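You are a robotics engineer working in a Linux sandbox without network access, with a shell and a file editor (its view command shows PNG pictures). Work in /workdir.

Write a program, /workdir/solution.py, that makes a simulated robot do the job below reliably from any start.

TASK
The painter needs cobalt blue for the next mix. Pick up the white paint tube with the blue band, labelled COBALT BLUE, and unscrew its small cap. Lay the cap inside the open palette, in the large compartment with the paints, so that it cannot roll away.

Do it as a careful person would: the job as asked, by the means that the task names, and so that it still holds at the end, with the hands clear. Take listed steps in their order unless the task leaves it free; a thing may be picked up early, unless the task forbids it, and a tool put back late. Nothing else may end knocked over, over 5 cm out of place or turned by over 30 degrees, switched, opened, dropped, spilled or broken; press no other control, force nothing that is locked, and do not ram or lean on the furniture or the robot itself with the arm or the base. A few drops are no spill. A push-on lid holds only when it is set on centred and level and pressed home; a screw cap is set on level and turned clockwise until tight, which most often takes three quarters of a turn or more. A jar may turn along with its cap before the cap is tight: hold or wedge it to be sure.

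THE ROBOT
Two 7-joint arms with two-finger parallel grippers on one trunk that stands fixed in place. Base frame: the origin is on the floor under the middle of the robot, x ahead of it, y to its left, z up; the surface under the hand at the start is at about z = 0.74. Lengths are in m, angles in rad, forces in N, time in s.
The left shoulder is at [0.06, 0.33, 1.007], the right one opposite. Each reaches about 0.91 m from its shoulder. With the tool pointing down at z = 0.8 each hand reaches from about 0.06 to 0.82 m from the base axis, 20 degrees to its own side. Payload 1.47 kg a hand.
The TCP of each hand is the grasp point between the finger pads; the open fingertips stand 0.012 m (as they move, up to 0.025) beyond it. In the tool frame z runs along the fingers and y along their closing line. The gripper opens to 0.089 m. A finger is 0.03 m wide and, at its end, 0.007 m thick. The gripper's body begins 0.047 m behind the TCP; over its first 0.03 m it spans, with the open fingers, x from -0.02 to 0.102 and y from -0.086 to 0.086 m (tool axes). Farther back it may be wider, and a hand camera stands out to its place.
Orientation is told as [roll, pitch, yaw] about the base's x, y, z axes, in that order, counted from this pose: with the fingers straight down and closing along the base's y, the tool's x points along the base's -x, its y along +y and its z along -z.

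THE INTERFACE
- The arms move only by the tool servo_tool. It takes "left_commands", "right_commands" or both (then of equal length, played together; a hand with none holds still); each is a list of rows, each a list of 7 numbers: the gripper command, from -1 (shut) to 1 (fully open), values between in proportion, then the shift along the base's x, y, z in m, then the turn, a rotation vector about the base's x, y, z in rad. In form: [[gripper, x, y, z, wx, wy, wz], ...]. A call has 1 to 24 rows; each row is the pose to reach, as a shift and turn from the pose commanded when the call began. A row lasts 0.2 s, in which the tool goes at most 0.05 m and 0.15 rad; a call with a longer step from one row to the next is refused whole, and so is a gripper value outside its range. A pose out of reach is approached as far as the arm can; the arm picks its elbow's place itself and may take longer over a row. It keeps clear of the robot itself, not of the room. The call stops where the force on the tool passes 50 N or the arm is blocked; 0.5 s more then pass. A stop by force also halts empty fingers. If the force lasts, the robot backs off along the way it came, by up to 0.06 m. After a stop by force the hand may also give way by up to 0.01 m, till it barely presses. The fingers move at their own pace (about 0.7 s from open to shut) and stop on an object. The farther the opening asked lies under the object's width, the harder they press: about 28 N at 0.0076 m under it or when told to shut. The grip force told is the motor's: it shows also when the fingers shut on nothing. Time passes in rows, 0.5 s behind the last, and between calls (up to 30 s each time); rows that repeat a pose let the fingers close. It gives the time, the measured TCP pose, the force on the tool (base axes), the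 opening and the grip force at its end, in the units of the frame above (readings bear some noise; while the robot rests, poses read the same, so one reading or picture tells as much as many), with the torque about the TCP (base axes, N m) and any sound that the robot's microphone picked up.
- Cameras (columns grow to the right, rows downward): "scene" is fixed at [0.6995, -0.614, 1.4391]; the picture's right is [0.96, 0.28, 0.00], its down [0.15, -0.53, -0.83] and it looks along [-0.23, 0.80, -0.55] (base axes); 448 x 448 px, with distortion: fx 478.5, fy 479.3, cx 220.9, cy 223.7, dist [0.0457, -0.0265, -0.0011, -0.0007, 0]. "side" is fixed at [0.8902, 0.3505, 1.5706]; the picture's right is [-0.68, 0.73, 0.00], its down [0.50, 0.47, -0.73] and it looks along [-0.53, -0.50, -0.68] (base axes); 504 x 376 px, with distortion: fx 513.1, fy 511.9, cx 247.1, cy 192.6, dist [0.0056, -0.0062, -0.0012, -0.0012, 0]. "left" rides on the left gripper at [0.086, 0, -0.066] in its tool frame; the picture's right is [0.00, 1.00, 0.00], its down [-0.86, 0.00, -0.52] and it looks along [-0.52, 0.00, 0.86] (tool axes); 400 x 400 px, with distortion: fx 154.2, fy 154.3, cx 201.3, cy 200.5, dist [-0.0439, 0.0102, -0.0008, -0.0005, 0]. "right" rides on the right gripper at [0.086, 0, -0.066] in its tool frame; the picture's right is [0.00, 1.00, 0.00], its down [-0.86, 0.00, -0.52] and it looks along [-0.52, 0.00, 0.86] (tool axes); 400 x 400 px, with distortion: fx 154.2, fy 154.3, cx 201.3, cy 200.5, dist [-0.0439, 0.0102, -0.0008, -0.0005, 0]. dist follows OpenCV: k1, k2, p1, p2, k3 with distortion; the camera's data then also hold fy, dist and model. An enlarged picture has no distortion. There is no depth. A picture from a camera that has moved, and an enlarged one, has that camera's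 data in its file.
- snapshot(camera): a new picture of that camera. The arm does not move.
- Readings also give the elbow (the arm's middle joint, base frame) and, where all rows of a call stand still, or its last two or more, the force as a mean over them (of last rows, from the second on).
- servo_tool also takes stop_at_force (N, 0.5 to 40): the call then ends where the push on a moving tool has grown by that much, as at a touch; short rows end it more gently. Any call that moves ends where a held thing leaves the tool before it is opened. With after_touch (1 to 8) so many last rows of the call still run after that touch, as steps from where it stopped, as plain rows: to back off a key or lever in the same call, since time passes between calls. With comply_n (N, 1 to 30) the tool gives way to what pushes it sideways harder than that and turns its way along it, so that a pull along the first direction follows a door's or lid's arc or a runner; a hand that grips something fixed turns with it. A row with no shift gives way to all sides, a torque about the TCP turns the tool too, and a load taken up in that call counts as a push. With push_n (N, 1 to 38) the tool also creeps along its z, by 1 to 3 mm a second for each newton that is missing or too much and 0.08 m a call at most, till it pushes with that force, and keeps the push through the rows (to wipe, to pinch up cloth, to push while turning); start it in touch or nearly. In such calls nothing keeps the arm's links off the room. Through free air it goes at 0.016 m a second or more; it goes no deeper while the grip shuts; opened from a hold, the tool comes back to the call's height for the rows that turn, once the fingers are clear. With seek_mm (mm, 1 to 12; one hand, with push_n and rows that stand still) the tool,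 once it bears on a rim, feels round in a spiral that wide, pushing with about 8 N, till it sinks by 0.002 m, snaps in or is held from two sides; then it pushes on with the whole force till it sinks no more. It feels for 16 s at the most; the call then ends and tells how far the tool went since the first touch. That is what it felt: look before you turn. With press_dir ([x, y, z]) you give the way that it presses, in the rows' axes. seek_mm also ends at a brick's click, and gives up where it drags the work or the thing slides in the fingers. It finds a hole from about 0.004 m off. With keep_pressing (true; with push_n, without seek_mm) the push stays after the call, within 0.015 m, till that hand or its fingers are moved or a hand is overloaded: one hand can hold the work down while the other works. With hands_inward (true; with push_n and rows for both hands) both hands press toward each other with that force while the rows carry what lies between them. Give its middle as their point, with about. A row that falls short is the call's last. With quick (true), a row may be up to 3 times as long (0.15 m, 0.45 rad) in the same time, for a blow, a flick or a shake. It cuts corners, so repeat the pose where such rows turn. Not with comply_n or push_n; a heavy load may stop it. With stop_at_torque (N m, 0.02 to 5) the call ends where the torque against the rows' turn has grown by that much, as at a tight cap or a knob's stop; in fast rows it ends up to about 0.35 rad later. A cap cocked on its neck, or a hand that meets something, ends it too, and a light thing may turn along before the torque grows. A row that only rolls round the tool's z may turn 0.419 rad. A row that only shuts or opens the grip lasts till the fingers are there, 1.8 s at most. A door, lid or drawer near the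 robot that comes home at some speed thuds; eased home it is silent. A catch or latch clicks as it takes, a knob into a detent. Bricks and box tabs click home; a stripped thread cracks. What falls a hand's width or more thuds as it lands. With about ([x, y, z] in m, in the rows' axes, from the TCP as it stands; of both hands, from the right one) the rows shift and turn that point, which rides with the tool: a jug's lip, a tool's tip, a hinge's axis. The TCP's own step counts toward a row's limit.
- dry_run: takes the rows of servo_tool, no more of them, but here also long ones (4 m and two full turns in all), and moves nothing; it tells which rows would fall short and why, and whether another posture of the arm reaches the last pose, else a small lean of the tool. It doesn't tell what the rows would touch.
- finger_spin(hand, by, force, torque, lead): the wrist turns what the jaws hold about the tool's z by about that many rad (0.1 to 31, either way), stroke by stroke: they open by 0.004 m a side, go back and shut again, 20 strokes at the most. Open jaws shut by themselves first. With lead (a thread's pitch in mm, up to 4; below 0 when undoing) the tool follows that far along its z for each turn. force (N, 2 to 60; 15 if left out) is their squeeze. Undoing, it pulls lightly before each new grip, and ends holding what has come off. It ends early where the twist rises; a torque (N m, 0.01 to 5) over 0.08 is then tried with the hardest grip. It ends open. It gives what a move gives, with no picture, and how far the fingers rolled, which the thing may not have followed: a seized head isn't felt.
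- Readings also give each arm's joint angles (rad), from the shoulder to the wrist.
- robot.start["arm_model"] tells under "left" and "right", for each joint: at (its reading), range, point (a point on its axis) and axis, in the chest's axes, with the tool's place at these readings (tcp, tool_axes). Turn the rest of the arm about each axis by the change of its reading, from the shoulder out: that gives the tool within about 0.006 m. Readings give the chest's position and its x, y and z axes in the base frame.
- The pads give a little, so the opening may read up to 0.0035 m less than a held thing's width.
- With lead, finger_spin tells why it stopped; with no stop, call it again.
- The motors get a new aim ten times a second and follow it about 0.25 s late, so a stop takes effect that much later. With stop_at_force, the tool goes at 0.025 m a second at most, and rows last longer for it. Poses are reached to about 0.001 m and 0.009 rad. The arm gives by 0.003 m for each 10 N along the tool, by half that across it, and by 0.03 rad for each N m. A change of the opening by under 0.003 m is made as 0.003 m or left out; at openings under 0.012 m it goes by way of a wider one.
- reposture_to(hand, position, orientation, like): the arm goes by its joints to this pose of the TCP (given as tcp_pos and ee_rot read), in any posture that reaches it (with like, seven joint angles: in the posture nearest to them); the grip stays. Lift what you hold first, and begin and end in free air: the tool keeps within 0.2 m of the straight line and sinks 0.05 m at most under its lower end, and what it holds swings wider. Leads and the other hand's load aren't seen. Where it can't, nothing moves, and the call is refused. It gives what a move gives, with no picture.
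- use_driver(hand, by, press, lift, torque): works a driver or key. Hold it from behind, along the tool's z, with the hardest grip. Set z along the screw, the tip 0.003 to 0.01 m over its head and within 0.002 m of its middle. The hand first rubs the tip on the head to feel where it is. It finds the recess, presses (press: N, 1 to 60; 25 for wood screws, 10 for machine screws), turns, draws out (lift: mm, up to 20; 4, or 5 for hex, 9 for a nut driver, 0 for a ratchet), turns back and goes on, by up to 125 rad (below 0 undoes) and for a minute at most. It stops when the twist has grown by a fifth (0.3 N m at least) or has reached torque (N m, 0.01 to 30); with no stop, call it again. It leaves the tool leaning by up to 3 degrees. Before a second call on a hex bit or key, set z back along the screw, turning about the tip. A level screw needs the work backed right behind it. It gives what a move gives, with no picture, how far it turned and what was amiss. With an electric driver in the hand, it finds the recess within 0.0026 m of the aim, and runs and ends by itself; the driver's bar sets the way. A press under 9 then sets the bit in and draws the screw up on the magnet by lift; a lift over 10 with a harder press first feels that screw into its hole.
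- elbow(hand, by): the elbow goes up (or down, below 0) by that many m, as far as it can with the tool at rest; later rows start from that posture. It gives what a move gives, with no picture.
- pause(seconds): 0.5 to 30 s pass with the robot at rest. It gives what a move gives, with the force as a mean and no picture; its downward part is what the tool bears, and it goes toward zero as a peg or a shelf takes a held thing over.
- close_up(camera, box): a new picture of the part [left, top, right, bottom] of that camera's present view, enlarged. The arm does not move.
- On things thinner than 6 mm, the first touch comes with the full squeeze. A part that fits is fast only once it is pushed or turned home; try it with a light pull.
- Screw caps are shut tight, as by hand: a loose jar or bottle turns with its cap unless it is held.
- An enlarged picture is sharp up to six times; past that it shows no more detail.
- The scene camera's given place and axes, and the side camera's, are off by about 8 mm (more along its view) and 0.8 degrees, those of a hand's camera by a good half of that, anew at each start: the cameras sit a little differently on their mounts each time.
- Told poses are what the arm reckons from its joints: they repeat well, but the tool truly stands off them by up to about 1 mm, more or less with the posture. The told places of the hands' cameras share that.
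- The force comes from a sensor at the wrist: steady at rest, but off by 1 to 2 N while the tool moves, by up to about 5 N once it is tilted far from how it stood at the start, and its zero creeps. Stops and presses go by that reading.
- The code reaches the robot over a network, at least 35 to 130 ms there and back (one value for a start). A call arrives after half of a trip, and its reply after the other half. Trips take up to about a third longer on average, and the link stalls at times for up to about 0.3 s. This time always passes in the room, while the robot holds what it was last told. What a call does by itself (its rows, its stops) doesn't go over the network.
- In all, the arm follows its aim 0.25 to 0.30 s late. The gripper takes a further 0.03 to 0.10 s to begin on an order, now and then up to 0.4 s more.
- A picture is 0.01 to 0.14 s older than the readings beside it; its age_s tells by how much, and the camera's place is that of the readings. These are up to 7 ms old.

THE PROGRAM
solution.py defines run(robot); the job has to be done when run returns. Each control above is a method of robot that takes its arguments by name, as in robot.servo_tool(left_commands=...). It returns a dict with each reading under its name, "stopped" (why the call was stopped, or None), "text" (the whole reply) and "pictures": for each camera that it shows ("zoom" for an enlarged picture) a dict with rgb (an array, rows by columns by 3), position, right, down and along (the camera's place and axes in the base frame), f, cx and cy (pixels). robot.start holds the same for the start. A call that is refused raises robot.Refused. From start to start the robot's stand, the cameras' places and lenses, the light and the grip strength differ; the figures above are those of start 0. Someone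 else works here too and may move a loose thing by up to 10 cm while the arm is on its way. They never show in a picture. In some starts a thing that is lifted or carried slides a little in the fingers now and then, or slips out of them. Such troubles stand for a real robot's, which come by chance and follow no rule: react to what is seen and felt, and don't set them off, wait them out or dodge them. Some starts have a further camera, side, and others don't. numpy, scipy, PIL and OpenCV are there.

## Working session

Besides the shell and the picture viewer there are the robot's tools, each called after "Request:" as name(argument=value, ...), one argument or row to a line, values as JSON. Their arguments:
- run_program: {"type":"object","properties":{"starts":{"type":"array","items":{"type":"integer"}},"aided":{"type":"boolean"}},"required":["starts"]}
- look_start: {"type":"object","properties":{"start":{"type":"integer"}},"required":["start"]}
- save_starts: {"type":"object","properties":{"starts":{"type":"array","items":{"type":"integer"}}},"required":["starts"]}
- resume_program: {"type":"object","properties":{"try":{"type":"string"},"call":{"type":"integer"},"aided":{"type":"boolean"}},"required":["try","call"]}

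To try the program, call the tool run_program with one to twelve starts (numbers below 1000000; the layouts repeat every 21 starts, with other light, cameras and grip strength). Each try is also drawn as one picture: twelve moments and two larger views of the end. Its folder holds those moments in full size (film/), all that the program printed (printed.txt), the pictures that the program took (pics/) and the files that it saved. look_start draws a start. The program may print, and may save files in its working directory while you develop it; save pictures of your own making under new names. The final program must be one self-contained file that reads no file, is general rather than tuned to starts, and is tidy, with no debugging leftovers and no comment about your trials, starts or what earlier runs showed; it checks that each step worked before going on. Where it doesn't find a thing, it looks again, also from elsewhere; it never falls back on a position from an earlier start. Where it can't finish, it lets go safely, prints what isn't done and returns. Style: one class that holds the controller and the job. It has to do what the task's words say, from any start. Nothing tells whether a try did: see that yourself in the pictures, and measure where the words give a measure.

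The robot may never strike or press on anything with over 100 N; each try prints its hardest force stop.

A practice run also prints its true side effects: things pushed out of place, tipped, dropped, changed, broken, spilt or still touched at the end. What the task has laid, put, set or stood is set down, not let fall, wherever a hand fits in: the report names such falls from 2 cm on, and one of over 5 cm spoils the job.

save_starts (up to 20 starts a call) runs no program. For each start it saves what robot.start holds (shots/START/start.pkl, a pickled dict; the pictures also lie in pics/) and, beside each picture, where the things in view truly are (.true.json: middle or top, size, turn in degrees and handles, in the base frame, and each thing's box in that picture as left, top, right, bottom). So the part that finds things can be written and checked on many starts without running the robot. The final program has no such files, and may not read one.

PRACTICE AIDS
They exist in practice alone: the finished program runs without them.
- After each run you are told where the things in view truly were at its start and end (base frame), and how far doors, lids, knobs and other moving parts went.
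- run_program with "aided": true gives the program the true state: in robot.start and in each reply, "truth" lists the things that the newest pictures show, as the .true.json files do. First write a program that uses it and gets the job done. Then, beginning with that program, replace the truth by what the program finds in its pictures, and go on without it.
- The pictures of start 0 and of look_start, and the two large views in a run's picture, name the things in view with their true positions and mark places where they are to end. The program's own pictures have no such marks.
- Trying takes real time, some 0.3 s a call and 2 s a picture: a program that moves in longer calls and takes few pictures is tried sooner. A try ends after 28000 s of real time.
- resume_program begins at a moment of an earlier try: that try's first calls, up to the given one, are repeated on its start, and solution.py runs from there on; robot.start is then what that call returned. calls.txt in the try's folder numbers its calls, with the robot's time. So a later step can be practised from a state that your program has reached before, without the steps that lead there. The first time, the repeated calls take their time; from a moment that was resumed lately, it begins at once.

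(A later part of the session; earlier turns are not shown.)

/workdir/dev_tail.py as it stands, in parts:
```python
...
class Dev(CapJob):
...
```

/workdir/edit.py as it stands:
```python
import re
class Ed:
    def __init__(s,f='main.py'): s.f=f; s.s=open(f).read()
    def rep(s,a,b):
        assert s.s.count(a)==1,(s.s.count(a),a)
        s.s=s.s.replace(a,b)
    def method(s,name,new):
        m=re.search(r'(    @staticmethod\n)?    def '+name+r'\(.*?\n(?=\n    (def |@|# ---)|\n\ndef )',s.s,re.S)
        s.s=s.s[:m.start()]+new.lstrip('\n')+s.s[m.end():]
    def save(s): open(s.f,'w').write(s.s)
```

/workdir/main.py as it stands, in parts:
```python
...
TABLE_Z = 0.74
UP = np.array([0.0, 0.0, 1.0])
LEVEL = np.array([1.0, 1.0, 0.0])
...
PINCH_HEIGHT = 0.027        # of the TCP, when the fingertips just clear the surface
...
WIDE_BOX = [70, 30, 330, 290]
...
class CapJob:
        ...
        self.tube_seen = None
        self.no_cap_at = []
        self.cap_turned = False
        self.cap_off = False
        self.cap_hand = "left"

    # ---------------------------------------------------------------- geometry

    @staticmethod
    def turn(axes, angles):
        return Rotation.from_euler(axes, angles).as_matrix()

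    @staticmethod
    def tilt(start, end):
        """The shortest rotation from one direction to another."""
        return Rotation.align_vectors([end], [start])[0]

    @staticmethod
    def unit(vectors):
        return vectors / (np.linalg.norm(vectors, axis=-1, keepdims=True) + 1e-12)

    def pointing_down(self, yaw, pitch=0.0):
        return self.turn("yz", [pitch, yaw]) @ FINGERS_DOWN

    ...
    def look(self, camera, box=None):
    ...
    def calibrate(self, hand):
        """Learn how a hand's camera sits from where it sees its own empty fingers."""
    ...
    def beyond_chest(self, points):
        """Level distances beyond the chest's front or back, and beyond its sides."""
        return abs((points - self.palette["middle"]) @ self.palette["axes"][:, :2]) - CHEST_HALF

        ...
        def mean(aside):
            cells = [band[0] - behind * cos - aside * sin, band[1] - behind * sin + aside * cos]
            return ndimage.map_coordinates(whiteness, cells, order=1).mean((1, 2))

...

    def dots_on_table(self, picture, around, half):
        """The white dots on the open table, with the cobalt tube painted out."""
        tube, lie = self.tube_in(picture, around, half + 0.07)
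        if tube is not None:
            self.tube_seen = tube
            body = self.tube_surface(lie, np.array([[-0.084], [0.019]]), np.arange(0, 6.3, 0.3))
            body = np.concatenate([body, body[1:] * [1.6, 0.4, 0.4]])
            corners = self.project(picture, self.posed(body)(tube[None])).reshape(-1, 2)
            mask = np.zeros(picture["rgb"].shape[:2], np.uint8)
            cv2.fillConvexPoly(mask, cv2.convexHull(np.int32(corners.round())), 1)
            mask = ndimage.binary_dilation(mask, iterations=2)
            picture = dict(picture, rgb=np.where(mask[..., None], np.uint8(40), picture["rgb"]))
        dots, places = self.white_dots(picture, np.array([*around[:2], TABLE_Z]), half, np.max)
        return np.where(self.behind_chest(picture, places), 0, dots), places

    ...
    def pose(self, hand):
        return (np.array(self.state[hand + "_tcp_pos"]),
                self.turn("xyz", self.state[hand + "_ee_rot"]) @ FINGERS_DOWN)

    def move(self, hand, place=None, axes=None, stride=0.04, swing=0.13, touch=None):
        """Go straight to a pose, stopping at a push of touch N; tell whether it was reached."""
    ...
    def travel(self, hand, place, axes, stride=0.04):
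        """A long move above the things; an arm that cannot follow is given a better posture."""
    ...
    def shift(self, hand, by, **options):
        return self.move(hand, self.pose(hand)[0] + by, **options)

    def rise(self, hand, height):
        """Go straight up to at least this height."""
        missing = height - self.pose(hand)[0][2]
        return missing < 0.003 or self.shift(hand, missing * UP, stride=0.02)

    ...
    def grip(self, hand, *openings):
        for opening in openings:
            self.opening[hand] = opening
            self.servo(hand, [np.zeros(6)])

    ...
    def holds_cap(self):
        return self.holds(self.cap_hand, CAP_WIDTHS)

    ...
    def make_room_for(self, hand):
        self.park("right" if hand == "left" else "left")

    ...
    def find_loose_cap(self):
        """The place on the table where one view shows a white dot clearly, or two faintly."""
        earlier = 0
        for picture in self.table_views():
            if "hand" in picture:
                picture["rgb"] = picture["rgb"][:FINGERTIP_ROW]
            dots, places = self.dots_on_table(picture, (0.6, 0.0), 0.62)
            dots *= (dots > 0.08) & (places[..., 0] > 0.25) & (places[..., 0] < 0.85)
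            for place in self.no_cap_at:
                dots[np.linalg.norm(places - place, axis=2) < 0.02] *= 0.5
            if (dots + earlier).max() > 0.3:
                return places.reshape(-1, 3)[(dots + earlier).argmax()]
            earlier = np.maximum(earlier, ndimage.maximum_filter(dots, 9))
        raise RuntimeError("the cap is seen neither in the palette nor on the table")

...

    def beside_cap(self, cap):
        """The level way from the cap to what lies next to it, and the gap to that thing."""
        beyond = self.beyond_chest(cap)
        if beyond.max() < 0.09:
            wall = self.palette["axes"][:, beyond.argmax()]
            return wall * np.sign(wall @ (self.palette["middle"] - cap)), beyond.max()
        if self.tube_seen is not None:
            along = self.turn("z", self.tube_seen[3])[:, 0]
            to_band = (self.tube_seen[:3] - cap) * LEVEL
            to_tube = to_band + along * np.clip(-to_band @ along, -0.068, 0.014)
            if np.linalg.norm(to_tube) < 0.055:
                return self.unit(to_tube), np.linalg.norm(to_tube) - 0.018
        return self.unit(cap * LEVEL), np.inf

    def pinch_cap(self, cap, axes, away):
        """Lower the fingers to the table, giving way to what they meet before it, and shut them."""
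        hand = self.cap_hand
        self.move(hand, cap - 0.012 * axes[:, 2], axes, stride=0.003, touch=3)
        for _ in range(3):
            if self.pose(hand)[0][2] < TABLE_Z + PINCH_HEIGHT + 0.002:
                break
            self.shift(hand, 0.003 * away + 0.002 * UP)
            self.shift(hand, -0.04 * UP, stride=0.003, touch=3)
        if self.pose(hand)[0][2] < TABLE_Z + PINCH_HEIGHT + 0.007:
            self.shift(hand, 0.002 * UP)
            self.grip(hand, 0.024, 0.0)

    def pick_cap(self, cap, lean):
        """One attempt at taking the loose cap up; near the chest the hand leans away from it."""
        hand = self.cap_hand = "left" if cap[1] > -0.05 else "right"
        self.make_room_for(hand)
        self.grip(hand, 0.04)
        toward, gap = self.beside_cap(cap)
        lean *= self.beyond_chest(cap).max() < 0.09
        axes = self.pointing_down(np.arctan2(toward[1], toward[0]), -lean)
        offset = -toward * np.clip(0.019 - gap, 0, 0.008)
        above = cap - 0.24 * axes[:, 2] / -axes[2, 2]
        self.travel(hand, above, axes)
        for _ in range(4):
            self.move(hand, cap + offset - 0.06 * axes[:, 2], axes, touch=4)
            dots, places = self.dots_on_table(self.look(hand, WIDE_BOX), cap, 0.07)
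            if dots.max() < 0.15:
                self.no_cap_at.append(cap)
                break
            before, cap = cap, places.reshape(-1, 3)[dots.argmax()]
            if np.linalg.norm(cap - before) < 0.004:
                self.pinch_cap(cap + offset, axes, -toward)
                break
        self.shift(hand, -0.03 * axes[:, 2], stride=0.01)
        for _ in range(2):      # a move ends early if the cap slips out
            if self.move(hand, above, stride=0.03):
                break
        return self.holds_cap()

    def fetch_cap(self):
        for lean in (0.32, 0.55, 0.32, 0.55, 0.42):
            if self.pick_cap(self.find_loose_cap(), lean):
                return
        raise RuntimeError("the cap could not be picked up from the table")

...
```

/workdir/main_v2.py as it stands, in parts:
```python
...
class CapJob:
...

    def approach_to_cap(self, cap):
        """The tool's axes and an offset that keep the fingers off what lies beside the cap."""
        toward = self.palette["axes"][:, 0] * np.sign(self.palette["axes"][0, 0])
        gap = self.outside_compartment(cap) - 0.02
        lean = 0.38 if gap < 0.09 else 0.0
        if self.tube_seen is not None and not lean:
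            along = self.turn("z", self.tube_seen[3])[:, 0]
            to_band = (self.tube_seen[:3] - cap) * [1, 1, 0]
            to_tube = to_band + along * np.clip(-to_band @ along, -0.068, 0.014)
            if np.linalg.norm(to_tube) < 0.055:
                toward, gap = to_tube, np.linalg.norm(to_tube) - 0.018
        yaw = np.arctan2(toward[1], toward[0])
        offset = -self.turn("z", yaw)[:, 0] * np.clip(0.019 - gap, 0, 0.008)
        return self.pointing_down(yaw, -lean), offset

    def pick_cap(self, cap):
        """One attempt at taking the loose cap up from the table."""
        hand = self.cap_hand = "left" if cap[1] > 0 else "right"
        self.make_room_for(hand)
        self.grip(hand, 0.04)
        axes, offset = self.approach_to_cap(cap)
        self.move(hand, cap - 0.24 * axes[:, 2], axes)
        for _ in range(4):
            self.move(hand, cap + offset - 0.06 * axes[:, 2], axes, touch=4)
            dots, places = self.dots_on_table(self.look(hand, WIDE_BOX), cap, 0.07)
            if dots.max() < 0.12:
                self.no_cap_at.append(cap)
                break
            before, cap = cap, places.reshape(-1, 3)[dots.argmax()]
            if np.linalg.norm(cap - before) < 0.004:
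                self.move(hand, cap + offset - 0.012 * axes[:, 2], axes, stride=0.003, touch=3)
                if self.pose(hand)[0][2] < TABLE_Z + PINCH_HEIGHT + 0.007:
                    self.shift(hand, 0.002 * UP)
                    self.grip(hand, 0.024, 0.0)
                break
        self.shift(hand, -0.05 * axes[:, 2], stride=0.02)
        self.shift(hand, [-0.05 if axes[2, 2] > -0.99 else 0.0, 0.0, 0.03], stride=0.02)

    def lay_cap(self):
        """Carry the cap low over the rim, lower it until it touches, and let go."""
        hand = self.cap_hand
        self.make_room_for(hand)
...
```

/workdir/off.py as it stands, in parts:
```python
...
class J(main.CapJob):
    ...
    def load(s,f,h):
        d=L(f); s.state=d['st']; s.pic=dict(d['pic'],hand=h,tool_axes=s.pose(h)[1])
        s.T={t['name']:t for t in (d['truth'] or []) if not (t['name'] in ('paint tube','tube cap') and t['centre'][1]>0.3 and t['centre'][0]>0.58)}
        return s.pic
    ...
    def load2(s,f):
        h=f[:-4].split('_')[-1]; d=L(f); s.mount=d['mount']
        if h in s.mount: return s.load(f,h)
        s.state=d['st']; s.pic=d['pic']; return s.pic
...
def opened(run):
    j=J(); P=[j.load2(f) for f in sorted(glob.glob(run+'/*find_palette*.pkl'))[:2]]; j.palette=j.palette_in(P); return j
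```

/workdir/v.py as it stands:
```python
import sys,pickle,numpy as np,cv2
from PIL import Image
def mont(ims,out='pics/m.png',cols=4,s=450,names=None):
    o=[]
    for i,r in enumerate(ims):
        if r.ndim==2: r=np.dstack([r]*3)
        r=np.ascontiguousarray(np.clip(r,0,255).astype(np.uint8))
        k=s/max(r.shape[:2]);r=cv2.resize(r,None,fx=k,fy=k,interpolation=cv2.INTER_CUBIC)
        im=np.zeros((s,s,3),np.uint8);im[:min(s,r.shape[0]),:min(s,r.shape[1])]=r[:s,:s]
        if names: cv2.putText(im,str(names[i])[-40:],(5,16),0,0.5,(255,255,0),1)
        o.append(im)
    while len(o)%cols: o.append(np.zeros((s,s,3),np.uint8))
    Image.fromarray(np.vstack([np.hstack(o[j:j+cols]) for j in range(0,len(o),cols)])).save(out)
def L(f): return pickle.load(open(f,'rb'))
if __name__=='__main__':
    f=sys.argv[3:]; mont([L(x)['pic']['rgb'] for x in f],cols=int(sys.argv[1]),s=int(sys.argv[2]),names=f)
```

View /workdir/pics/m.png

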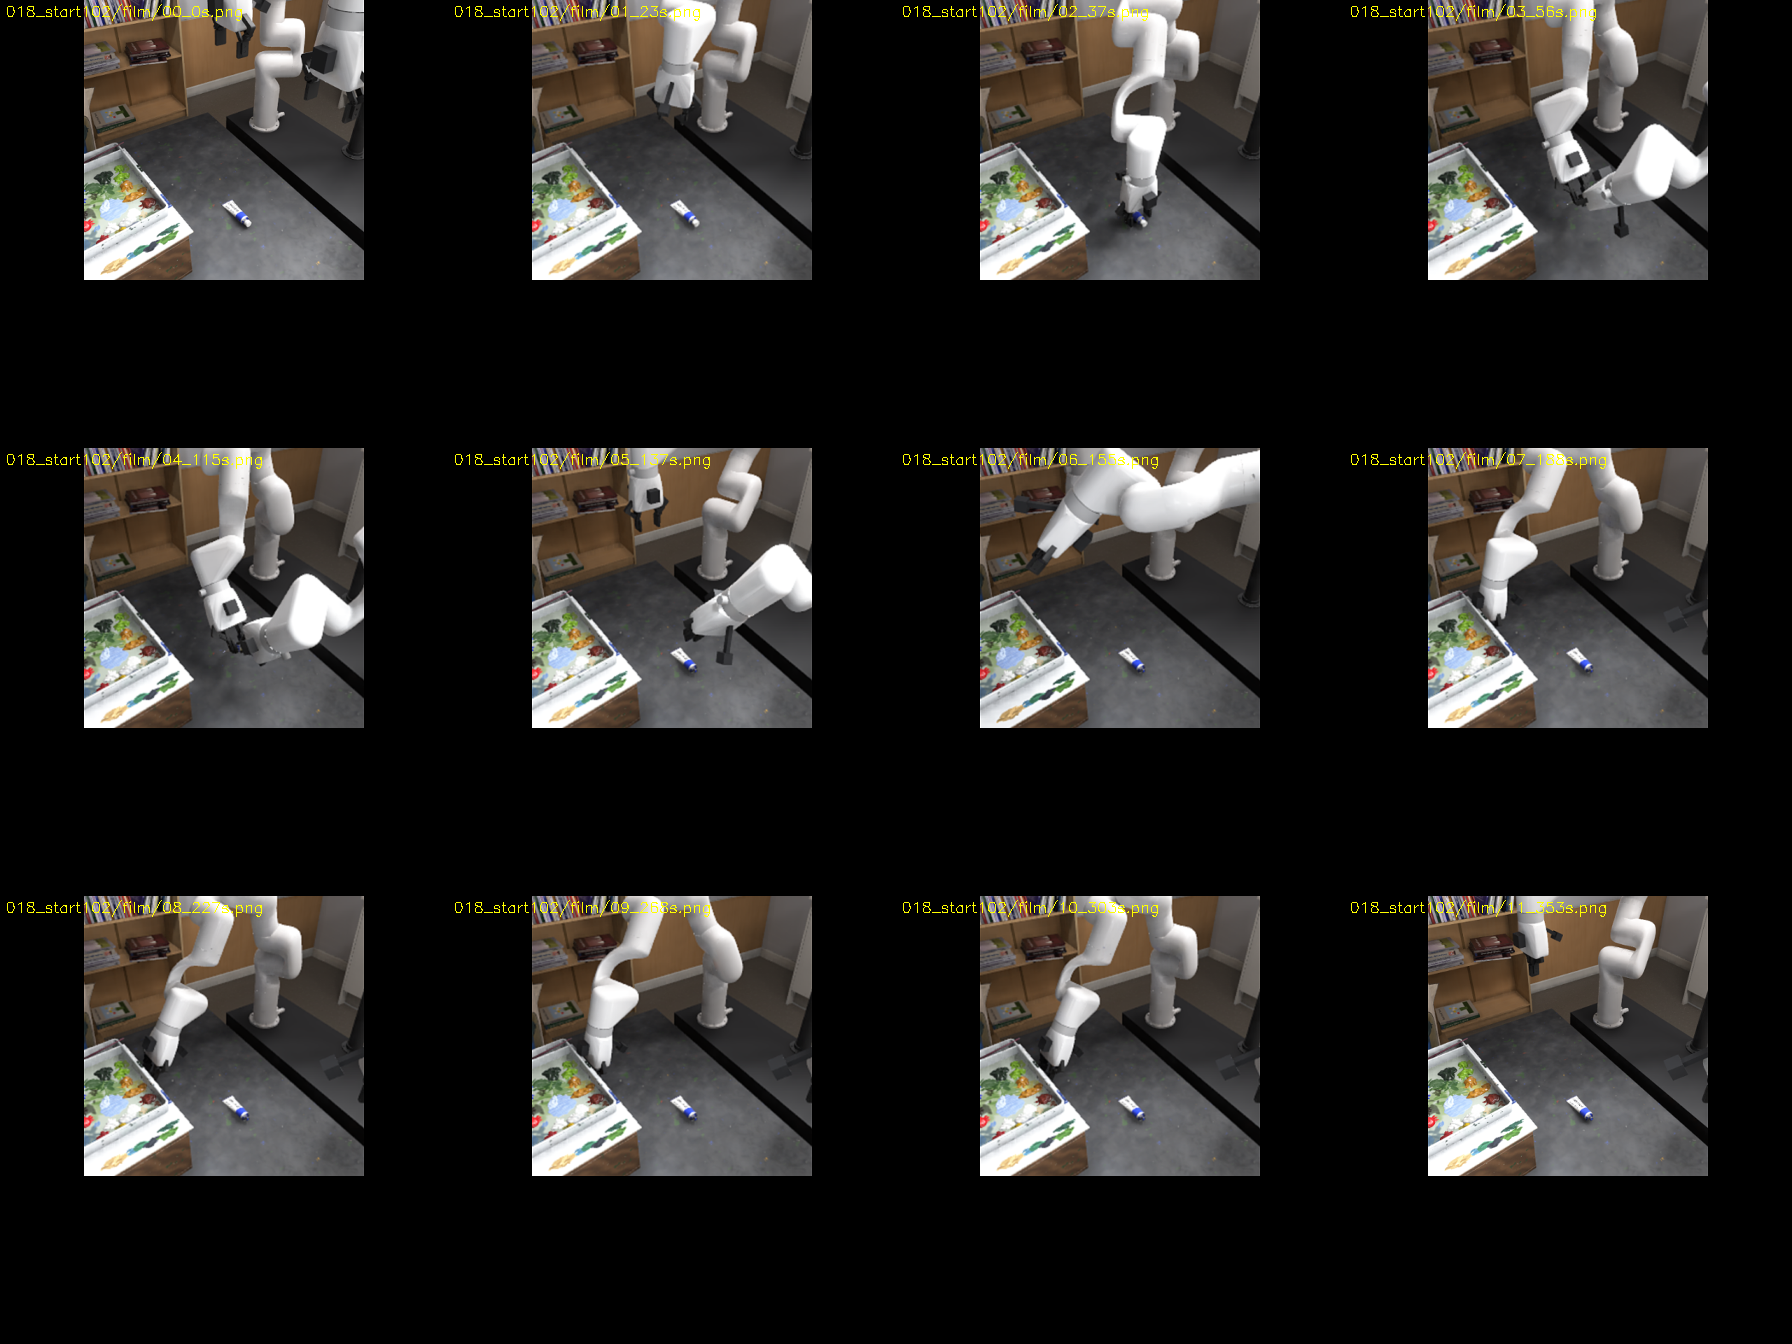

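View /workdir/pics/m2.png

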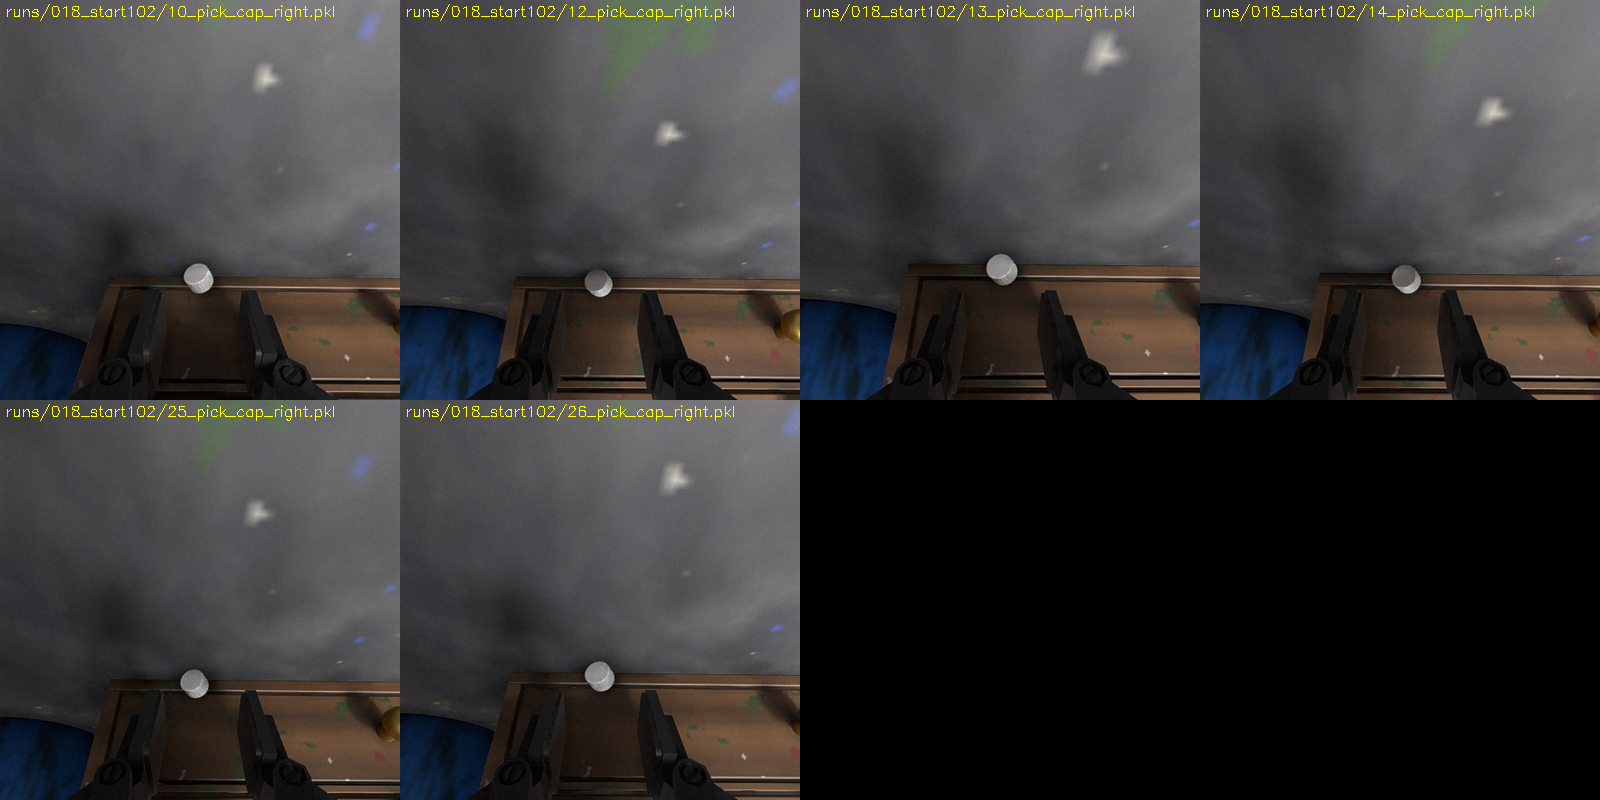

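```bash
cd /workdir; python3 - <<'E'
import pickle,glob,numpy as np
seen={}
for f in glob.glob('runs/018_start102/*.pkl'):
    for t in pickle.load(open(f,'rb'))['truth'] or []:
        seen[t['name']]={k:v for k,v in t.items() if k not in('name','box','boxes')}
for k,v in seen.items(): print(k,v)
E
python3 - <<'E'
from PIL import Image
import glob
o=Image.new('RGB',(1500,750))
for i,(f,b) in enumerate((('07_188s',(0,90,110,200)),('11_353s',(60,0,170,110)))):
    im=Image.open(f'/workdir/runs/018_start102/film/{f}.png'); k=im.size[0]/280 
    print(im.size); o.paste(im.crop([int(x*k) for x in b]).resize((750,750),Image.BICUBIC),(750*i,0))
o.save('/workdir/pics/m.png')
E
```

```text
paint tube {'centre': [0.636, 0.384, 0.748], 'size': [0.039, 0.026, 0.112], 'yaw': 98.0, 'tilt': 82, 'foot_top_z': [0.728, 0.769]}
palette {'centre': [0.762, -0.12, 0.909], 'size': [0.214, 0.312, 0.033], 'yaw': -175.0, 'tilt': 0, 'foot_top_z': [0.892, 0.925]}
test board {'centre': [0.755, -0.087, 0.89], 'size': [0.245, 0.385, 0.004], 'yaw': -175.0, 'tilt': 0, 'foot_top_z': [0.888, 0.892]}
rigger brush {'centre': [0.761, -0.256, 0.914], 'size': [0.225, 0.007, 0.006], 'yaw': 5.0, 'tilt': 8, 'foot_top_z': [0.895, 0.933]}
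upper paint drawer {'centre': [0.735, -0.09, 0.835], 'handles': [[0.627, -0.099, 0.847]], 'moves': 'slides', 'axis': [-1.0, -0.08, 0.0], 'now': 0.0, 'shut_open': [0.0, 0.155]}
detail brush {'centre': [0.77, -0.265, 0.901], 'size': [0.182, 0.007, 0.006], 'yaw': 5.0, 'tilt': 1, 'foot_top_z': [0.896, 0.905]}
palette lid {'centre': [0.942, -0.106, 1.005], 'handles': [[0.976, -0.103, 1.118]], 'moves': 'turns', 'axis': [-0.08, 1.0, 0.0], 'pivot': [0.875, -0.111, 0.905], 'now': 109.0, 'shut_open': [0.0, 109.0]}
paint chest {'centre': [0.767, -0.088, 0.814], 'size': [0.244, 0.39, 0.149], 'yaw': -175.0, 'tilt': 0, 'foot_top_z': [0.74, 0.888]}
lower paint drawer {'centre': [0.735, -0.09, 0.769], 'handles': [[0.627, -0.099, 0.781]], 'moves': 'slides', 'axis': [-1.0, -0.08, 0.0], 'now': 0.0, 'shut_open': [0.0, 0.155]}
tube cap {'centre': [0.69, 0.392, 0.756], 'size': [0.018, 0.018, 0.012], 'yaw': 98.0, 'tilt': 82, 'foot_top_z': [0.746, 0.765]}
water bucket {'centre': [0.831, -0.416, 0.833], 'size': [0.224, 0.219, 0.186], 'yaw': -175.0, 'tilt': 0, 'foot_top_z': [0.74, 0.926]}
water mister {'centre': [0.57, 0.54, 0.852], 'size': [0.099, 0.052, 0.225], 'yaw': -90.0, 'tilt': 0, 'foot_top_z': [0.74, 0.965]}
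fan stippler brush {'centre': [0.655, 0.185, 0.744], 'size': [0.201, 0.038, 0.008], 'yaw': -8.0, 'tilt': 0, 'foot_top_z': [0.739, 0.749]}
round brush {'centre': [0.772, -0.246, 0.901], 'size': [0.191, 0.009, 0.008], 'yaw': 5.0, 'tilt': 1, 'foot_top_z': [0.895, 0.907]}
(640, 400)
(640, 400)
```

View /workdir/pics/m.png

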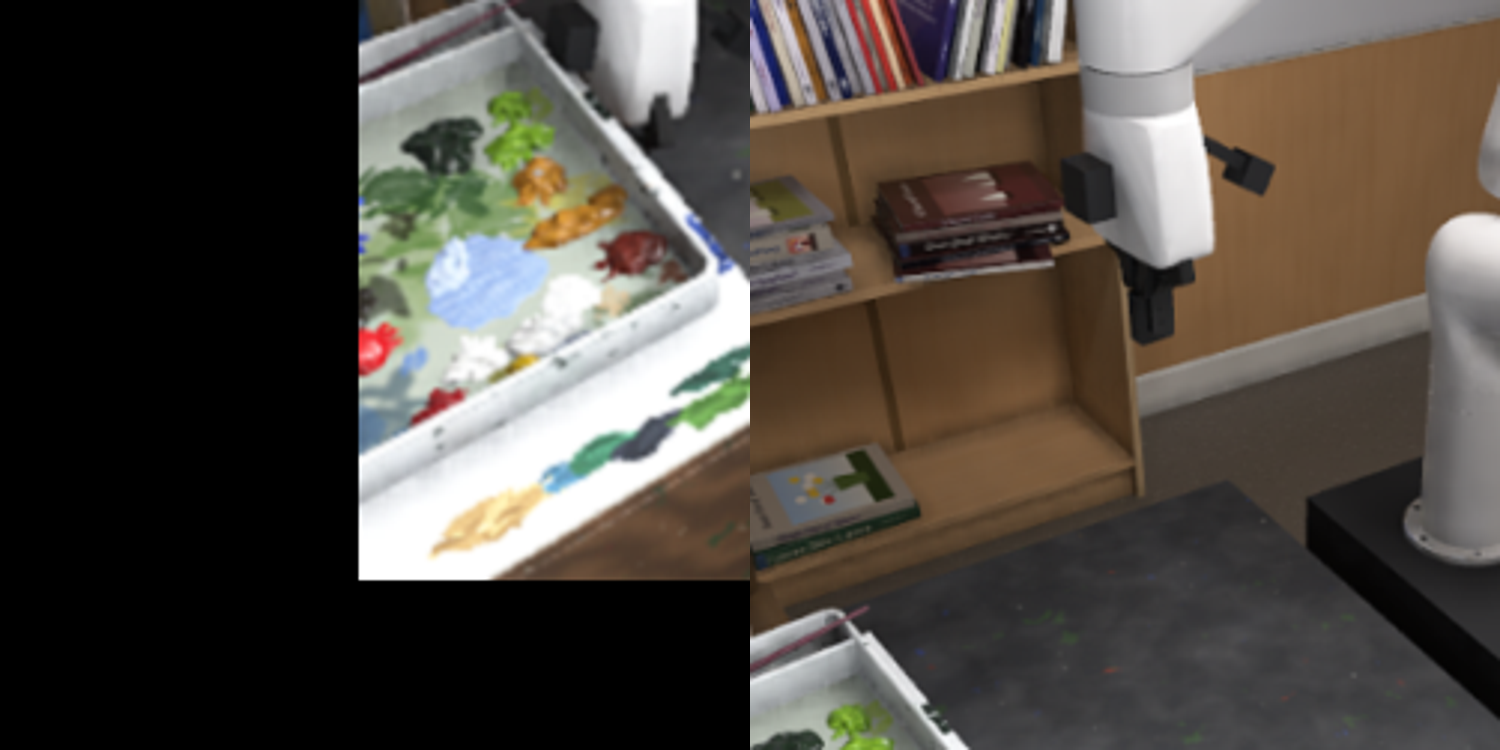

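```bash
cd /workdir; cat > e3.py <<'E'
from edit import Ed
e=Ed()
e.rep('''    def dots_on_table(''','''    @staticmethod
    def peak(dots, places):
        """The middle of the strongest dot."""
        labels, _ = ndimage.label(dots > dots.max() / 2)
        return places[labels == labels.flat[dots.argmax()]].mean(0)

    def dots_on_table(''')
e.rep('''                return places.reshape(-1, 3)[(dots + earlier).argmax()]''','''                return self.peak(dots + earlier, places)''')
e.method('beside_cap','''
    def approach_to_cap(self, cap):
        """A level way to the cap from its free side, and the lean that clears the chest's top."""
        beyond = self.beyond_chest(cap)
        if beyond.max() < 0.1:
            wall = self.palette["axes"][:, beyond.argmax()]
            return (wall * np.sign(wall @ (self.palette["middle"] - cap)),
                    np.interp(beyond.max(), (0.025, 0.1), (0.46, 0.0)))
        if self.tube_seen is not None:
            along = self.turn("z", self.tube_seen[3])[:, 0]
            to_band = (self.tube_seen[:3] - cap) * LEVEL
            to_tube = to_band + along * np.clip(-to_band @ along, -0.068, 0.014)
            if np.linalg.norm(to_tube) < 0.06:
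                return self.unit(to_tube), 0.0
        return self.unit(cap * LEVEL), 0.0
''')
e.method('pinch_cap','''
    def pinch_cap(self, landing, slide):
        """Lower the fingers to the table, slide them round the cap, shut them and lift."""
        hand = self.cap_hand
        self.move(hand, landing - 0.012 * self.pose(hand)[1][:, 2], stride=0.003, touch=3)
        if self.pose(hand)[0][2] > TABLE_Z + PINCH_HEIGHT + 0.007:
            return
        self.shift(hand, 0.0015 * UP)
        self.shift(hand, slide, stride=0.002, touch=3)
        self.grip(hand, 0.024, 0.0)
        if not self.shift(hand, 0.02 * UP, stride=0.004, touch=6):
            self.grip(hand, 0.04)
''')
e.method('pick_cap','''
    def pick_cap(self, cap):
        """One attempt at taking the loose cap up from the table."""
        hand = self.cap_hand = "left" if cap[1] > -0.05 else "right"
        self.make_room_for(hand)
        self.grip(hand, 0.04)
        toward, lean = self.approach_to_cap(cap)
        axes = self.pointing_down(np.arctan2(toward[1], toward[0]), -lean)
        short = 0.012 * toward
        above = cap - short + 0.24 * axes[:, 2] / axes[2, 2]
        self.travel(hand, above, axes)
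        for _ in range(3):
            self.move(hand, cap - short - 0.1 * axes[:, 2], axes, touch=4)
            dots, places = self.dots_on_table(self.look(hand, WIDE_BOX), cap, 0.05)
            if dots.max() < 0.15:
                self.no_cap_at.append(cap)
                break
            before, cap = cap, self.peak(dots, places)
            if np.linalg.norm(cap - before) < 0.007:
                self.pinch_cap(cap - short, short + 0.015 * lean * toward)
                break
        for _ in range(2):      # a move ends early if the cap slips out
            if self.move(hand, above, stride=0.03):
                break
        return self.holds_cap()
''')
e.method('fetch_cap','''
    def fetch_cap(self):
        if not any(self.pick_cap(self.find_loose_cap()) for _ in range(6)):
            raise RuntimeError("the cap could not be picked up from the table")
''')
e.save()
E
python3 e3.py; cat > t10.py <<'E'
from off import *
for run in sorted(glob.glob('runs/01[48]_*')):
    j=opened(run)
    for f in sorted(glob.glob(run+'/*pick_cap*.pkl')):
        p=j.load2(f); T=np.array(j.T['tube cap']['centre']); d,pl=j.dots_on_table(p,T,0.05)
        print(f,'%.2f'%d.max(),np.round(1000*(j.peak(d,pl)-T)[:2],1),np.round(1000*(pl.reshape(-1,3)[d.argmax()]-T)[:2],1), j.beyond_chest(T))
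E
python3 t10.py
cat main.py dev_tail.py > solution.py; cat > res_tail.py <<'E'
def run(robot):
    j=Dev(robot); j.opening.update(left=0.04,right=0.058); j.cap_off=True
    j.rise('left',1.05); j.calibrate('right'); j.run(); print(' '*3000)
E
cat res_tail.py >> solution.py
```

```text
runs/014_start12/31_pick_cap_left.pkl 0.78 [-1.4 -0.8] [ 2. -1.] [0.0444 0.0169]
runs/014_start14/24_pick_cap_left.pkl 0.62 [-4.   2.9] [-4.  3.] [ 0.0339 -0.0418]
runs/014_start14/25_pick_cap_left.pkl 0.71 [-3.1  2.4] [-3.  2.] [ 0.0339 -0.0418]
runs/014_start15/31_pick_cap_left.pkl 0.44 [1.8 0.7] [3. 0.] [0.2529 0.2575]
runs/014_start9/30_pick_cap_right.pkl 0.56 [2.8 0.7] [3. 2.] [ 0.0118 -0.0102]
runs/014_start9/36_pick_cap_right.pkl 0.58 [3.3 0.9] [4. 2.] [ 0.0118 -0.0102]
runs/014_start9/42_pick_cap_right.pkl 0.59 [3.  0.9] [4. 2.] [ 0.0118 -0.0102]
runs/018_start102/09_pick_cap_right.pkl 0.56 [ 1.8 -0.1] [7. 2.] [ 0.0073 -0.0784]
runs/018_start102/10_pick_cap_right.pkl 0.58 [ 2.1 -0.2] [7. 2.] [ 0.0073 -0.0784]
runs/018_start102/12_pick_cap_right.pkl 0.44 [12.7  1.2] [14.  2.] [ 0.0073 -0.0784]
runs/018_start102/13_pick_cap_right.pkl 0.57 [ 4.4 -0.4] [ 3. -2.] [ 0.0073 -0.0784]
runs/018_start102/14_pick_cap_right.pkl 0.40 [8.2 1.7] [12.  3.] [ 0.0073 -0.0784]
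runs/018_start102/15_pick_cap_right.pkl 0.51 [2.6 0.2] [ 2. -1.] [ 0.0073 -0.0784]
runs/018_start102/17_pick_cap_right.pkl 0.52 [ 2.4 -0.5] [ 3. -1.] [ 0.0073 -0.0784]
runs/018_start102/18_pick_cap_right.pkl 0.57 [ 2.2 -0.1] [7. 2.] [ 0.0073 -0.0784]
runs/018_start102/20_pick_cap_right.pkl 0.45 [10.9  1.5] [13.  2.] [ 0.0073 -0.0784]
runs/018_start102/21_pick_cap_right.pkl 0.51 [ 3.3 -0.2] [ 0. -1.] [ 0.0073 -0.0784]
runs/018_start102/22_pick_cap_right.pkl 0.43 [8.7 1.3] [12.  2.] [ 0.0073 -0.0784]
runs/018_start102/23_pick_cap_right.pkl 0.54 [ 3.1 -0.5] [ 1. -2.] [ 0.0073 -0.0784]
runs/018_start102/25_pick_cap_right.pkl 0.56 [ 3.6 -0.2] [6. 2.] [ 0.0073 -0.0784]
runs/018_start102/26_pick_cap_right.pkl 0.56 [ 2.8 -0.2] [7. 3.] [ 0.0073 -0.0784]
```

Request:
resume_program(
  try="015_start102",
  call=55,
  aided=true,
)

```text
start 102: the program ran to its end; ended at 280 s after 77 calls; force stops 0; side effects: none; picture: runs/019_start102/film.png
truly, at the start (base frame, m): paint tube middle [0.43, 0.005, 0.748], turned -180.0 degrees
truly, at the end (base frame, m): paint tube middle [0.429, 0.004, 0.748], turned 179.0 degrees; water mister middle [0.57, 0.54, 0.852], turned -90.0 degrees; rigger brush middle [0.762, -0.257, 0.914], turned 5.0 degrees; paint tube middle [0.636, 0.384, 0.748], turned 98.0 degrees; round brush middle [0.773, -0.246, 0.901], turned 5.0 degrees; tube cap middle [0.456, -0.025, 0.749], turned -166.0 degrees; tube cap middle [0.69, 0.392, 0.756], turned 98.0 degrees
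truly, parts that move: upper paint drawer slides from 0 (shut) to 155 (open) mm: 0 at the start, 0 to 0 on the way, 0 at the end; palette lid turns from 0 (shut) to 109 (open) degrees: 109 at the start, 109 to 109 on the way, 109 at the end; lower paint drawer slides from 0 (shut) to 155 (open) mm: 0 at the start, 0 to 0 on the way, 0 at the end; bucket handle turns from -36 (shut) to 100 (open) degrees: -36 at the start, -36 to -36 on the way, -36 at the end
```

```bash
cd /workdir; grep -v "  fit" runs/019_start102/printed.txt | cut -c1-230 | sed -n 18,90p
```

```text
164.0 LOOK 08_table_views_right {'paint tube': [0.429, 0.004, 0.748], 'tube cap': [0.648, -0.228, 0.749]}
164.0 == find_loose_cap [ 0.6443 -0.2234  0.748 ]
166.0 grip right [0.04] [0.4193, 0.0599, 0.9803] j7 2.587 F [-0.2, -0.2, 0.3] Tz 0.01 w 0.0399 0.0   
174.7 move right True [0.5138, -0.2351, 0.9877] j7 -2.831 F [0.2, 0.4, 0.0] Tz 0.02 w 0.0399 0.0   
181.9 move right True [0.5873, -0.2291, 0.8371] j7 -2.962 F [-0.2, 0.1, 0.4] Tz 0.01 w 0.0399 0.0   
181.9 LOOK 09_pick_cap_right {'paint tube': [0.429, 0.004, 0.748], 'tube cap': [0.648, -0.228, 0.749]}
183.0 move right True [0.5962, -0.2325, 0.8375] j7 -3.005 F [-0.4, 0.0, 0.5] Tz 0.02 w 0.0399 0.0   
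183.0 LOOK 10_pick_cap_right {'paint tube': [0.429, 0.004, 0.748], 'tube cap': [0.648, -0.228, 0.749]}
190.0 move right False [0.6298, -0.2296, 0.7688] j7 -2.705 F [0.4, -0.3, 0.2] Tz 0.01 w 0.0399 0.0   cap [-7.6 -0.1 25.8] 116.0 90 stopped in row 14 (right hand): the force on the tool changed by as much as was asked; the commande
190.8 move right True [0.6296, -0.2292, 0.7696] j7 -2.705 F [0.4, -0.3, -0.1] Tz 0.02 w 0.0399 0.1   cap [-7.4 -0.6 26.6] 116.0 90  
192.2 move right False [0.6336, -0.2284, 0.77] j7 -2.705 F [-0.8, -0.1, -0.1] Tz 0.02 w 0.0399 0.1   cap [-3.6 -1.  25.2] 116.0 90 stopped in row 4 (right hand): the force on the tool changed by as much as was asked; the commanded
194.2 grip right [0.024 0.   ] [0.6333, -0.2282, 0.7703] j7 -2.704 F [-0.7, -0.1, 0.3] Tz 0.02 w 0.0177 26.1   cap [-4.8  0.7 26.1] 102.0 89  
196.0 move right True [0.6329, -0.2286, 0.7891] j7 -2.714 F [-1.5, 0.3, -2.1] Tz 0.04 w 0.0177 25.8   cap [-5.2  1.1 26.1] 102.0 89  
198.2 move right True [0.5143, -0.2359, 0.9889] j7 -3.004 F [-0.1, 0.0, 0.0] Tz 0.02 w 0.0177 25.7   cap [-4.5  0.5 26.6] 102.0 89  
198.2 == pick_cap True
198.2 == free_spot [ 0.7827 -0.1041  0.898 ]
201.0 move right False [0.4955, -0.1715, 0.9775] j7 -1.545 F [0.2, -0.1, -0.1] Tz 0.01 w 0.0 20.0  stopped in row 12 (right hand): the held thing left the tool; the commanded pose is now the measured one thud
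201.0 == lay_cap None
202.2 grip right [0.04] [0.4955, -0.1716, 0.9774] j7 -1.545 F [0.1, -0.4, 0.1] Tz 0.01 w 0.0399 0.0   
205.4 move right True [0.6687, -0.0658, 1.0479] j7 0.456 F [0.4, -0.1, 0.0] Tz 0.01 w 0.0399 0.0   
205.4 LOOK 11_cap_in_palette_right {'paint tube': [0.429, 0.004, 0.748], 'tube cap': [0.456, -0.025, 0.749]}
206.9 move right True [0.6287, -0.1361, 1.0785] j7 -0.044 F [-0.1, 0.3, -0.1] Tz 0.02 w 0.0399 0.1   
206.9 LOOK 12_cap_in_palette_right {'paint tube': [0.429, 0.004, 0.748], 'tube cap': [0.456, -0.025, 0.749]}
206.9 == cap_in_palette False
210.9 move right True [0.4201, 0.0595, 0.979] j7 2.731 F [0.3, -0.2, 0.2] Tz 0.01 w 0.0399 0.0   
210.9 LOOK 13_table_views_right {'paint tube': [0.429, 0.004, 0.748], 'tube cap': [0.456, -0.025, 0.749]}
210.9 == find_loose_cap [ 0.4576 -0.0226  0.748 ]
214.6 move right True [0.3898, -0.33, 1.0608] j7 1.421 F [0.5, 0.0, -0.1] Tz 0.01 w 0.0399 0.1   
215.3 grip left [0.04] [0.3904, 0.3501, 1.0799] j7 -0.527 F [0.0, -0.1, 0.0] Tz -0.00 w 0.0399 0.0   
218.7 move left True [0.4697, -0.0224, 0.9887] j7 0.742 F [-0.1, -0.1, 0.1] Tz -0.01 w 0.0399 0.0   
225.7 move left True [0.4692, -0.0239, 0.8476] j7 0.796 F [-0.3, 0.1, 0.0] Tz -0.01 w 0.0399 0.1   cap [-13.6   1.5  98.5] -166.0 90  
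225.7 LOOK 14_pick_cap_left {'paint tube': [0.429, 0.004, 0.748], 'tube cap': [0.456, -0.025, 0.749]}
227.6 move left True [0.4697, -0.0226, 0.9875] j7 0.74 F [-0.2, 0.4, -0.2] Tz -0.01 w 0.0399 0.0   
227.6 == pick_cap False
230.4 move left True [0.3895, 0.3504, 1.0811] j7 -0.04 F [-0.1, -0.4, 0.2] Tz -0.01 w 0.0399 0.1   
233.1 move right True [0.4201, 0.06, 0.9808] j7 2.752 F [-0.1, -0.2, -0.1] Tz 0.01 w 0.0399 0.2   
233.1 LOOK 15_table_views_right {'paint tube': [0.429, 0.004, 0.748], 'tube cap': [0.456, -0.025, 0.749]}
236.0 move right True [0.4195, -0.1402, 0.9795] j7 2.107 F [0.2, -0.1, 0.2] Tz 0.01 w 0.0399 0.0   
236.0 LOOK 16_table_views_right {'paint tube': [0.429, 0.004, 0.748], 'tube cap': [0.456, -0.025, 0.749]}
238.4 move right True [0.4202, -0.3404, 0.9796] j7 1.593 F [0.3, 0.5, 0.3] Tz 0.01 w 0.0399 0.1   
238.4 LOOK 17_table_views_right {'paint tube': [0.429, 0.004, 0.748], 'tube cap': [0.456, -0.025, 0.749]}
240.3 move right True [0.39, -0.3301, 1.0599] j7 1.396 F [-0.1, 0.0, -0.2] Tz 0.01 w 0.0399 0.1   
242.9 move left True [0.4206, -0.0305, 0.9797] j7 1.927 F [0.0, -0.7, 0.2] Tz -0.01 w 0.0399 0.1   
242.9 LOOK 18_table_views_left {'paint tube': [0.429, 0.004, 0.748], 'tube cap': [0.456, -0.025, 0.749]}
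242.9 == find_loose_cap [ 0.4586 -0.0236  0.748 ]
244.8 grip left [0.04] [0.4201, -0.0301, 0.9801] j7 1.925 F [-0.2, -0.2, 0.2] Tz -0.02 w 0.0399 0.0   
246.8 move left True [0.4704, -0.0232, 0.9881] j7 0.841 F [-0.2, -0.1, 0.1] Tz -0.01 w 0.0399 0.1   
252.9 move left True [0.4709, -0.0241, 0.848] j7 0.937 F [-0.4, 0.0, -0.1] Tz -0.01 w 0.0399 0.0   
252.9 LOOK 19_pick_cap_left {'paint tube': [0.429, 0.004, 0.748], 'tube cap': [0.456, -0.025, 0.749]}
254.9 move left True [0.4698, -0.0232, 0.988] j7 0.859 F [-0.2, -0.1, -0.1] Tz -0.01 w 0.0399 0.1   
254.9 == pick_cap False
258.3 move left True [0.3914, 0.3492, 1.08] j7 -0.168 F [-0.2, 0.3, -0.1] Tz 0.00 w 0.0399 0.1   
261.0 move right True [0.4203, 0.0603, 0.9799] j7 2.777 F [0.2, 0.4, 0.0] Tz -0.00 w 0.0399 0.0   
261.0 LOOK 20_table_views_right {'paint tube': [0.429, 0.004, 0.748], 'tube cap': [0.456, -0.025, 0.749]}
264.1 move right True [0.4196, -0.1407, 0.98] j7 2.058 F [-0.2, 0.4, -0.1] Tz 0.00 w 0.0399 0.1   
264.1 LOOK 21_table_views_right {'paint tube': [0.429, 0.004, 0.748], 'tube cap': [0.456, -0.025, 0.749]}
266.7 move right True [0.4203, -0.34, 0.9803] j7 1.564 F [0.2, 0.3, -0.4] Tz 0.01 w 0.0399 0.2   
266.7 LOOK 22_table_views_right {'paint tube': [0.429, 0.004, 0.748], 'tube cap': [0.456, -0.025, 0.749]}
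268.7 move right True [0.3897, -0.3293, 1.0602] j7 1.37 F [-0.2, 0.1, -0.1] Tz 0.03 w 0.0399 0.0   
271.5 move left True [0.4195, -0.0303, 0.9803] j7 2.061 F [-0.4, 0.1, 0.2] Tz -0.00 w 0.0399 0.0   
271.5 LOOK 23_table_views_left {'paint tube': [0.429, 0.004, 0.748], 'tube cap': [0.456, -0.025, 0.749]}
274.1 move left True [0.4197, 0.1609, 0.9797] j7 1.213 F [0.2, 0.2, 0.0] Tz -0.00 w 0.0399 0.1   
274.1 LOOK 24_table_views_left {'paint tube': [0.429, 0.004, 0.748], 'tube cap': [0.456, -0.025, 0.749]}
276.8 move left True [0.4208, 0.3395, 0.9797] j7 0.799 F [-0.4, -0.1, 0.3] Tz -0.02 w 0.0399 0.2   
276.8 LOOK 25_table_views_left {'paint tube': [0.429, 0.004, 0.748], 'tube cap': [0.456, -0.025, 0.749]}
279.6 move left True [0.3899, 0.3508, 1.0803] j7 0.644 F [-0.7, 0.0, 0.1] Tz -0.00 w 0.0399 0.0   
279.6 LOOK 26_table_views_scene {'paint tube': [0.429, 0.004, 0.748], 'tube cap': [0.456, -0.025, 0.749]}
Not done: laying the cap in the palette (the cap is seen neither in the palette nor on the table).
                                                                                                                                                                                                                                      
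```

```bash
cd /workdir; cat > t11.py <<'E'
from off import *
import sys
run=sys.argv[1]; j=opened(run); ims=[]; names=[]
orig=j.white_dots
def wd(p,*a):
    ims.append(p['rgb']); return orig(p,*a)
j.white_dots=wd
for n in sys.argv[2:]:
    f=glob.glob(f'{run}/{n}_*.pkl')[0]; p=j.load2(f); T=np.array(j.T['tube cap']['centre']); ims.append(p['rgb']); j.sc=[]
    d,pl=j.dots_on_table(p,T,0.05); ims.append(128+200*d); print(f,d.max(),j.sc, j.peak(d,pl)-T if d.max()>0 else '')
mont(ims,cols=6,s=320)
E
python3 t11.py runs/019_start102 13 14 16 18
```

```text
runs/019_start102/13_table_views_right.pkl 0.4657208310510422 [(np.float64(0.6397532946071101), array([0.4297, 0.0309, 0.7517, 1.541 ])), (np.float64(0.4402110206681917), array([0.4332, 0.0295, 0.7543, 1.687 ]))] [ 0.0014  0.0015 -0.001 ]
runs/019_start102/14_pick_cap_left.pkl 0.03595862190466146 [(np.float64(0.5811917543730474), array([0.43  , 0.0294, 0.7517, 1.5646])), (np.float64(0.3761042718014869), array([0.4407, 0.0252, 0.7543, 1.6406]))] [ 0.0047  0.0047 -0.001 ]
runs/019_start102/16_table_views_right.pkl 0.22229230779960574 [(np.float64(0.5116206021572427), array([0.4329, 0.0287, 0.7517, 1.5414])), (np.float64(0.2916128311332984), array([0.4325, 0.0279, 0.7543, 1.2984]))] [ 0.0057  0.0072 -0.001 ]
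runs/019_start102/18_table_views_left.pkl 0.4201415246395162 [(np.float64(0.6620143802579267), array([0.4295, 0.0307, 0.7517, 1.5568])), (np.float64(0.43066805308883244), array([0.4332, 0.0299, 0.7543, 1.7408]))] [ 0.002   0.0021 -0.001 ]
```

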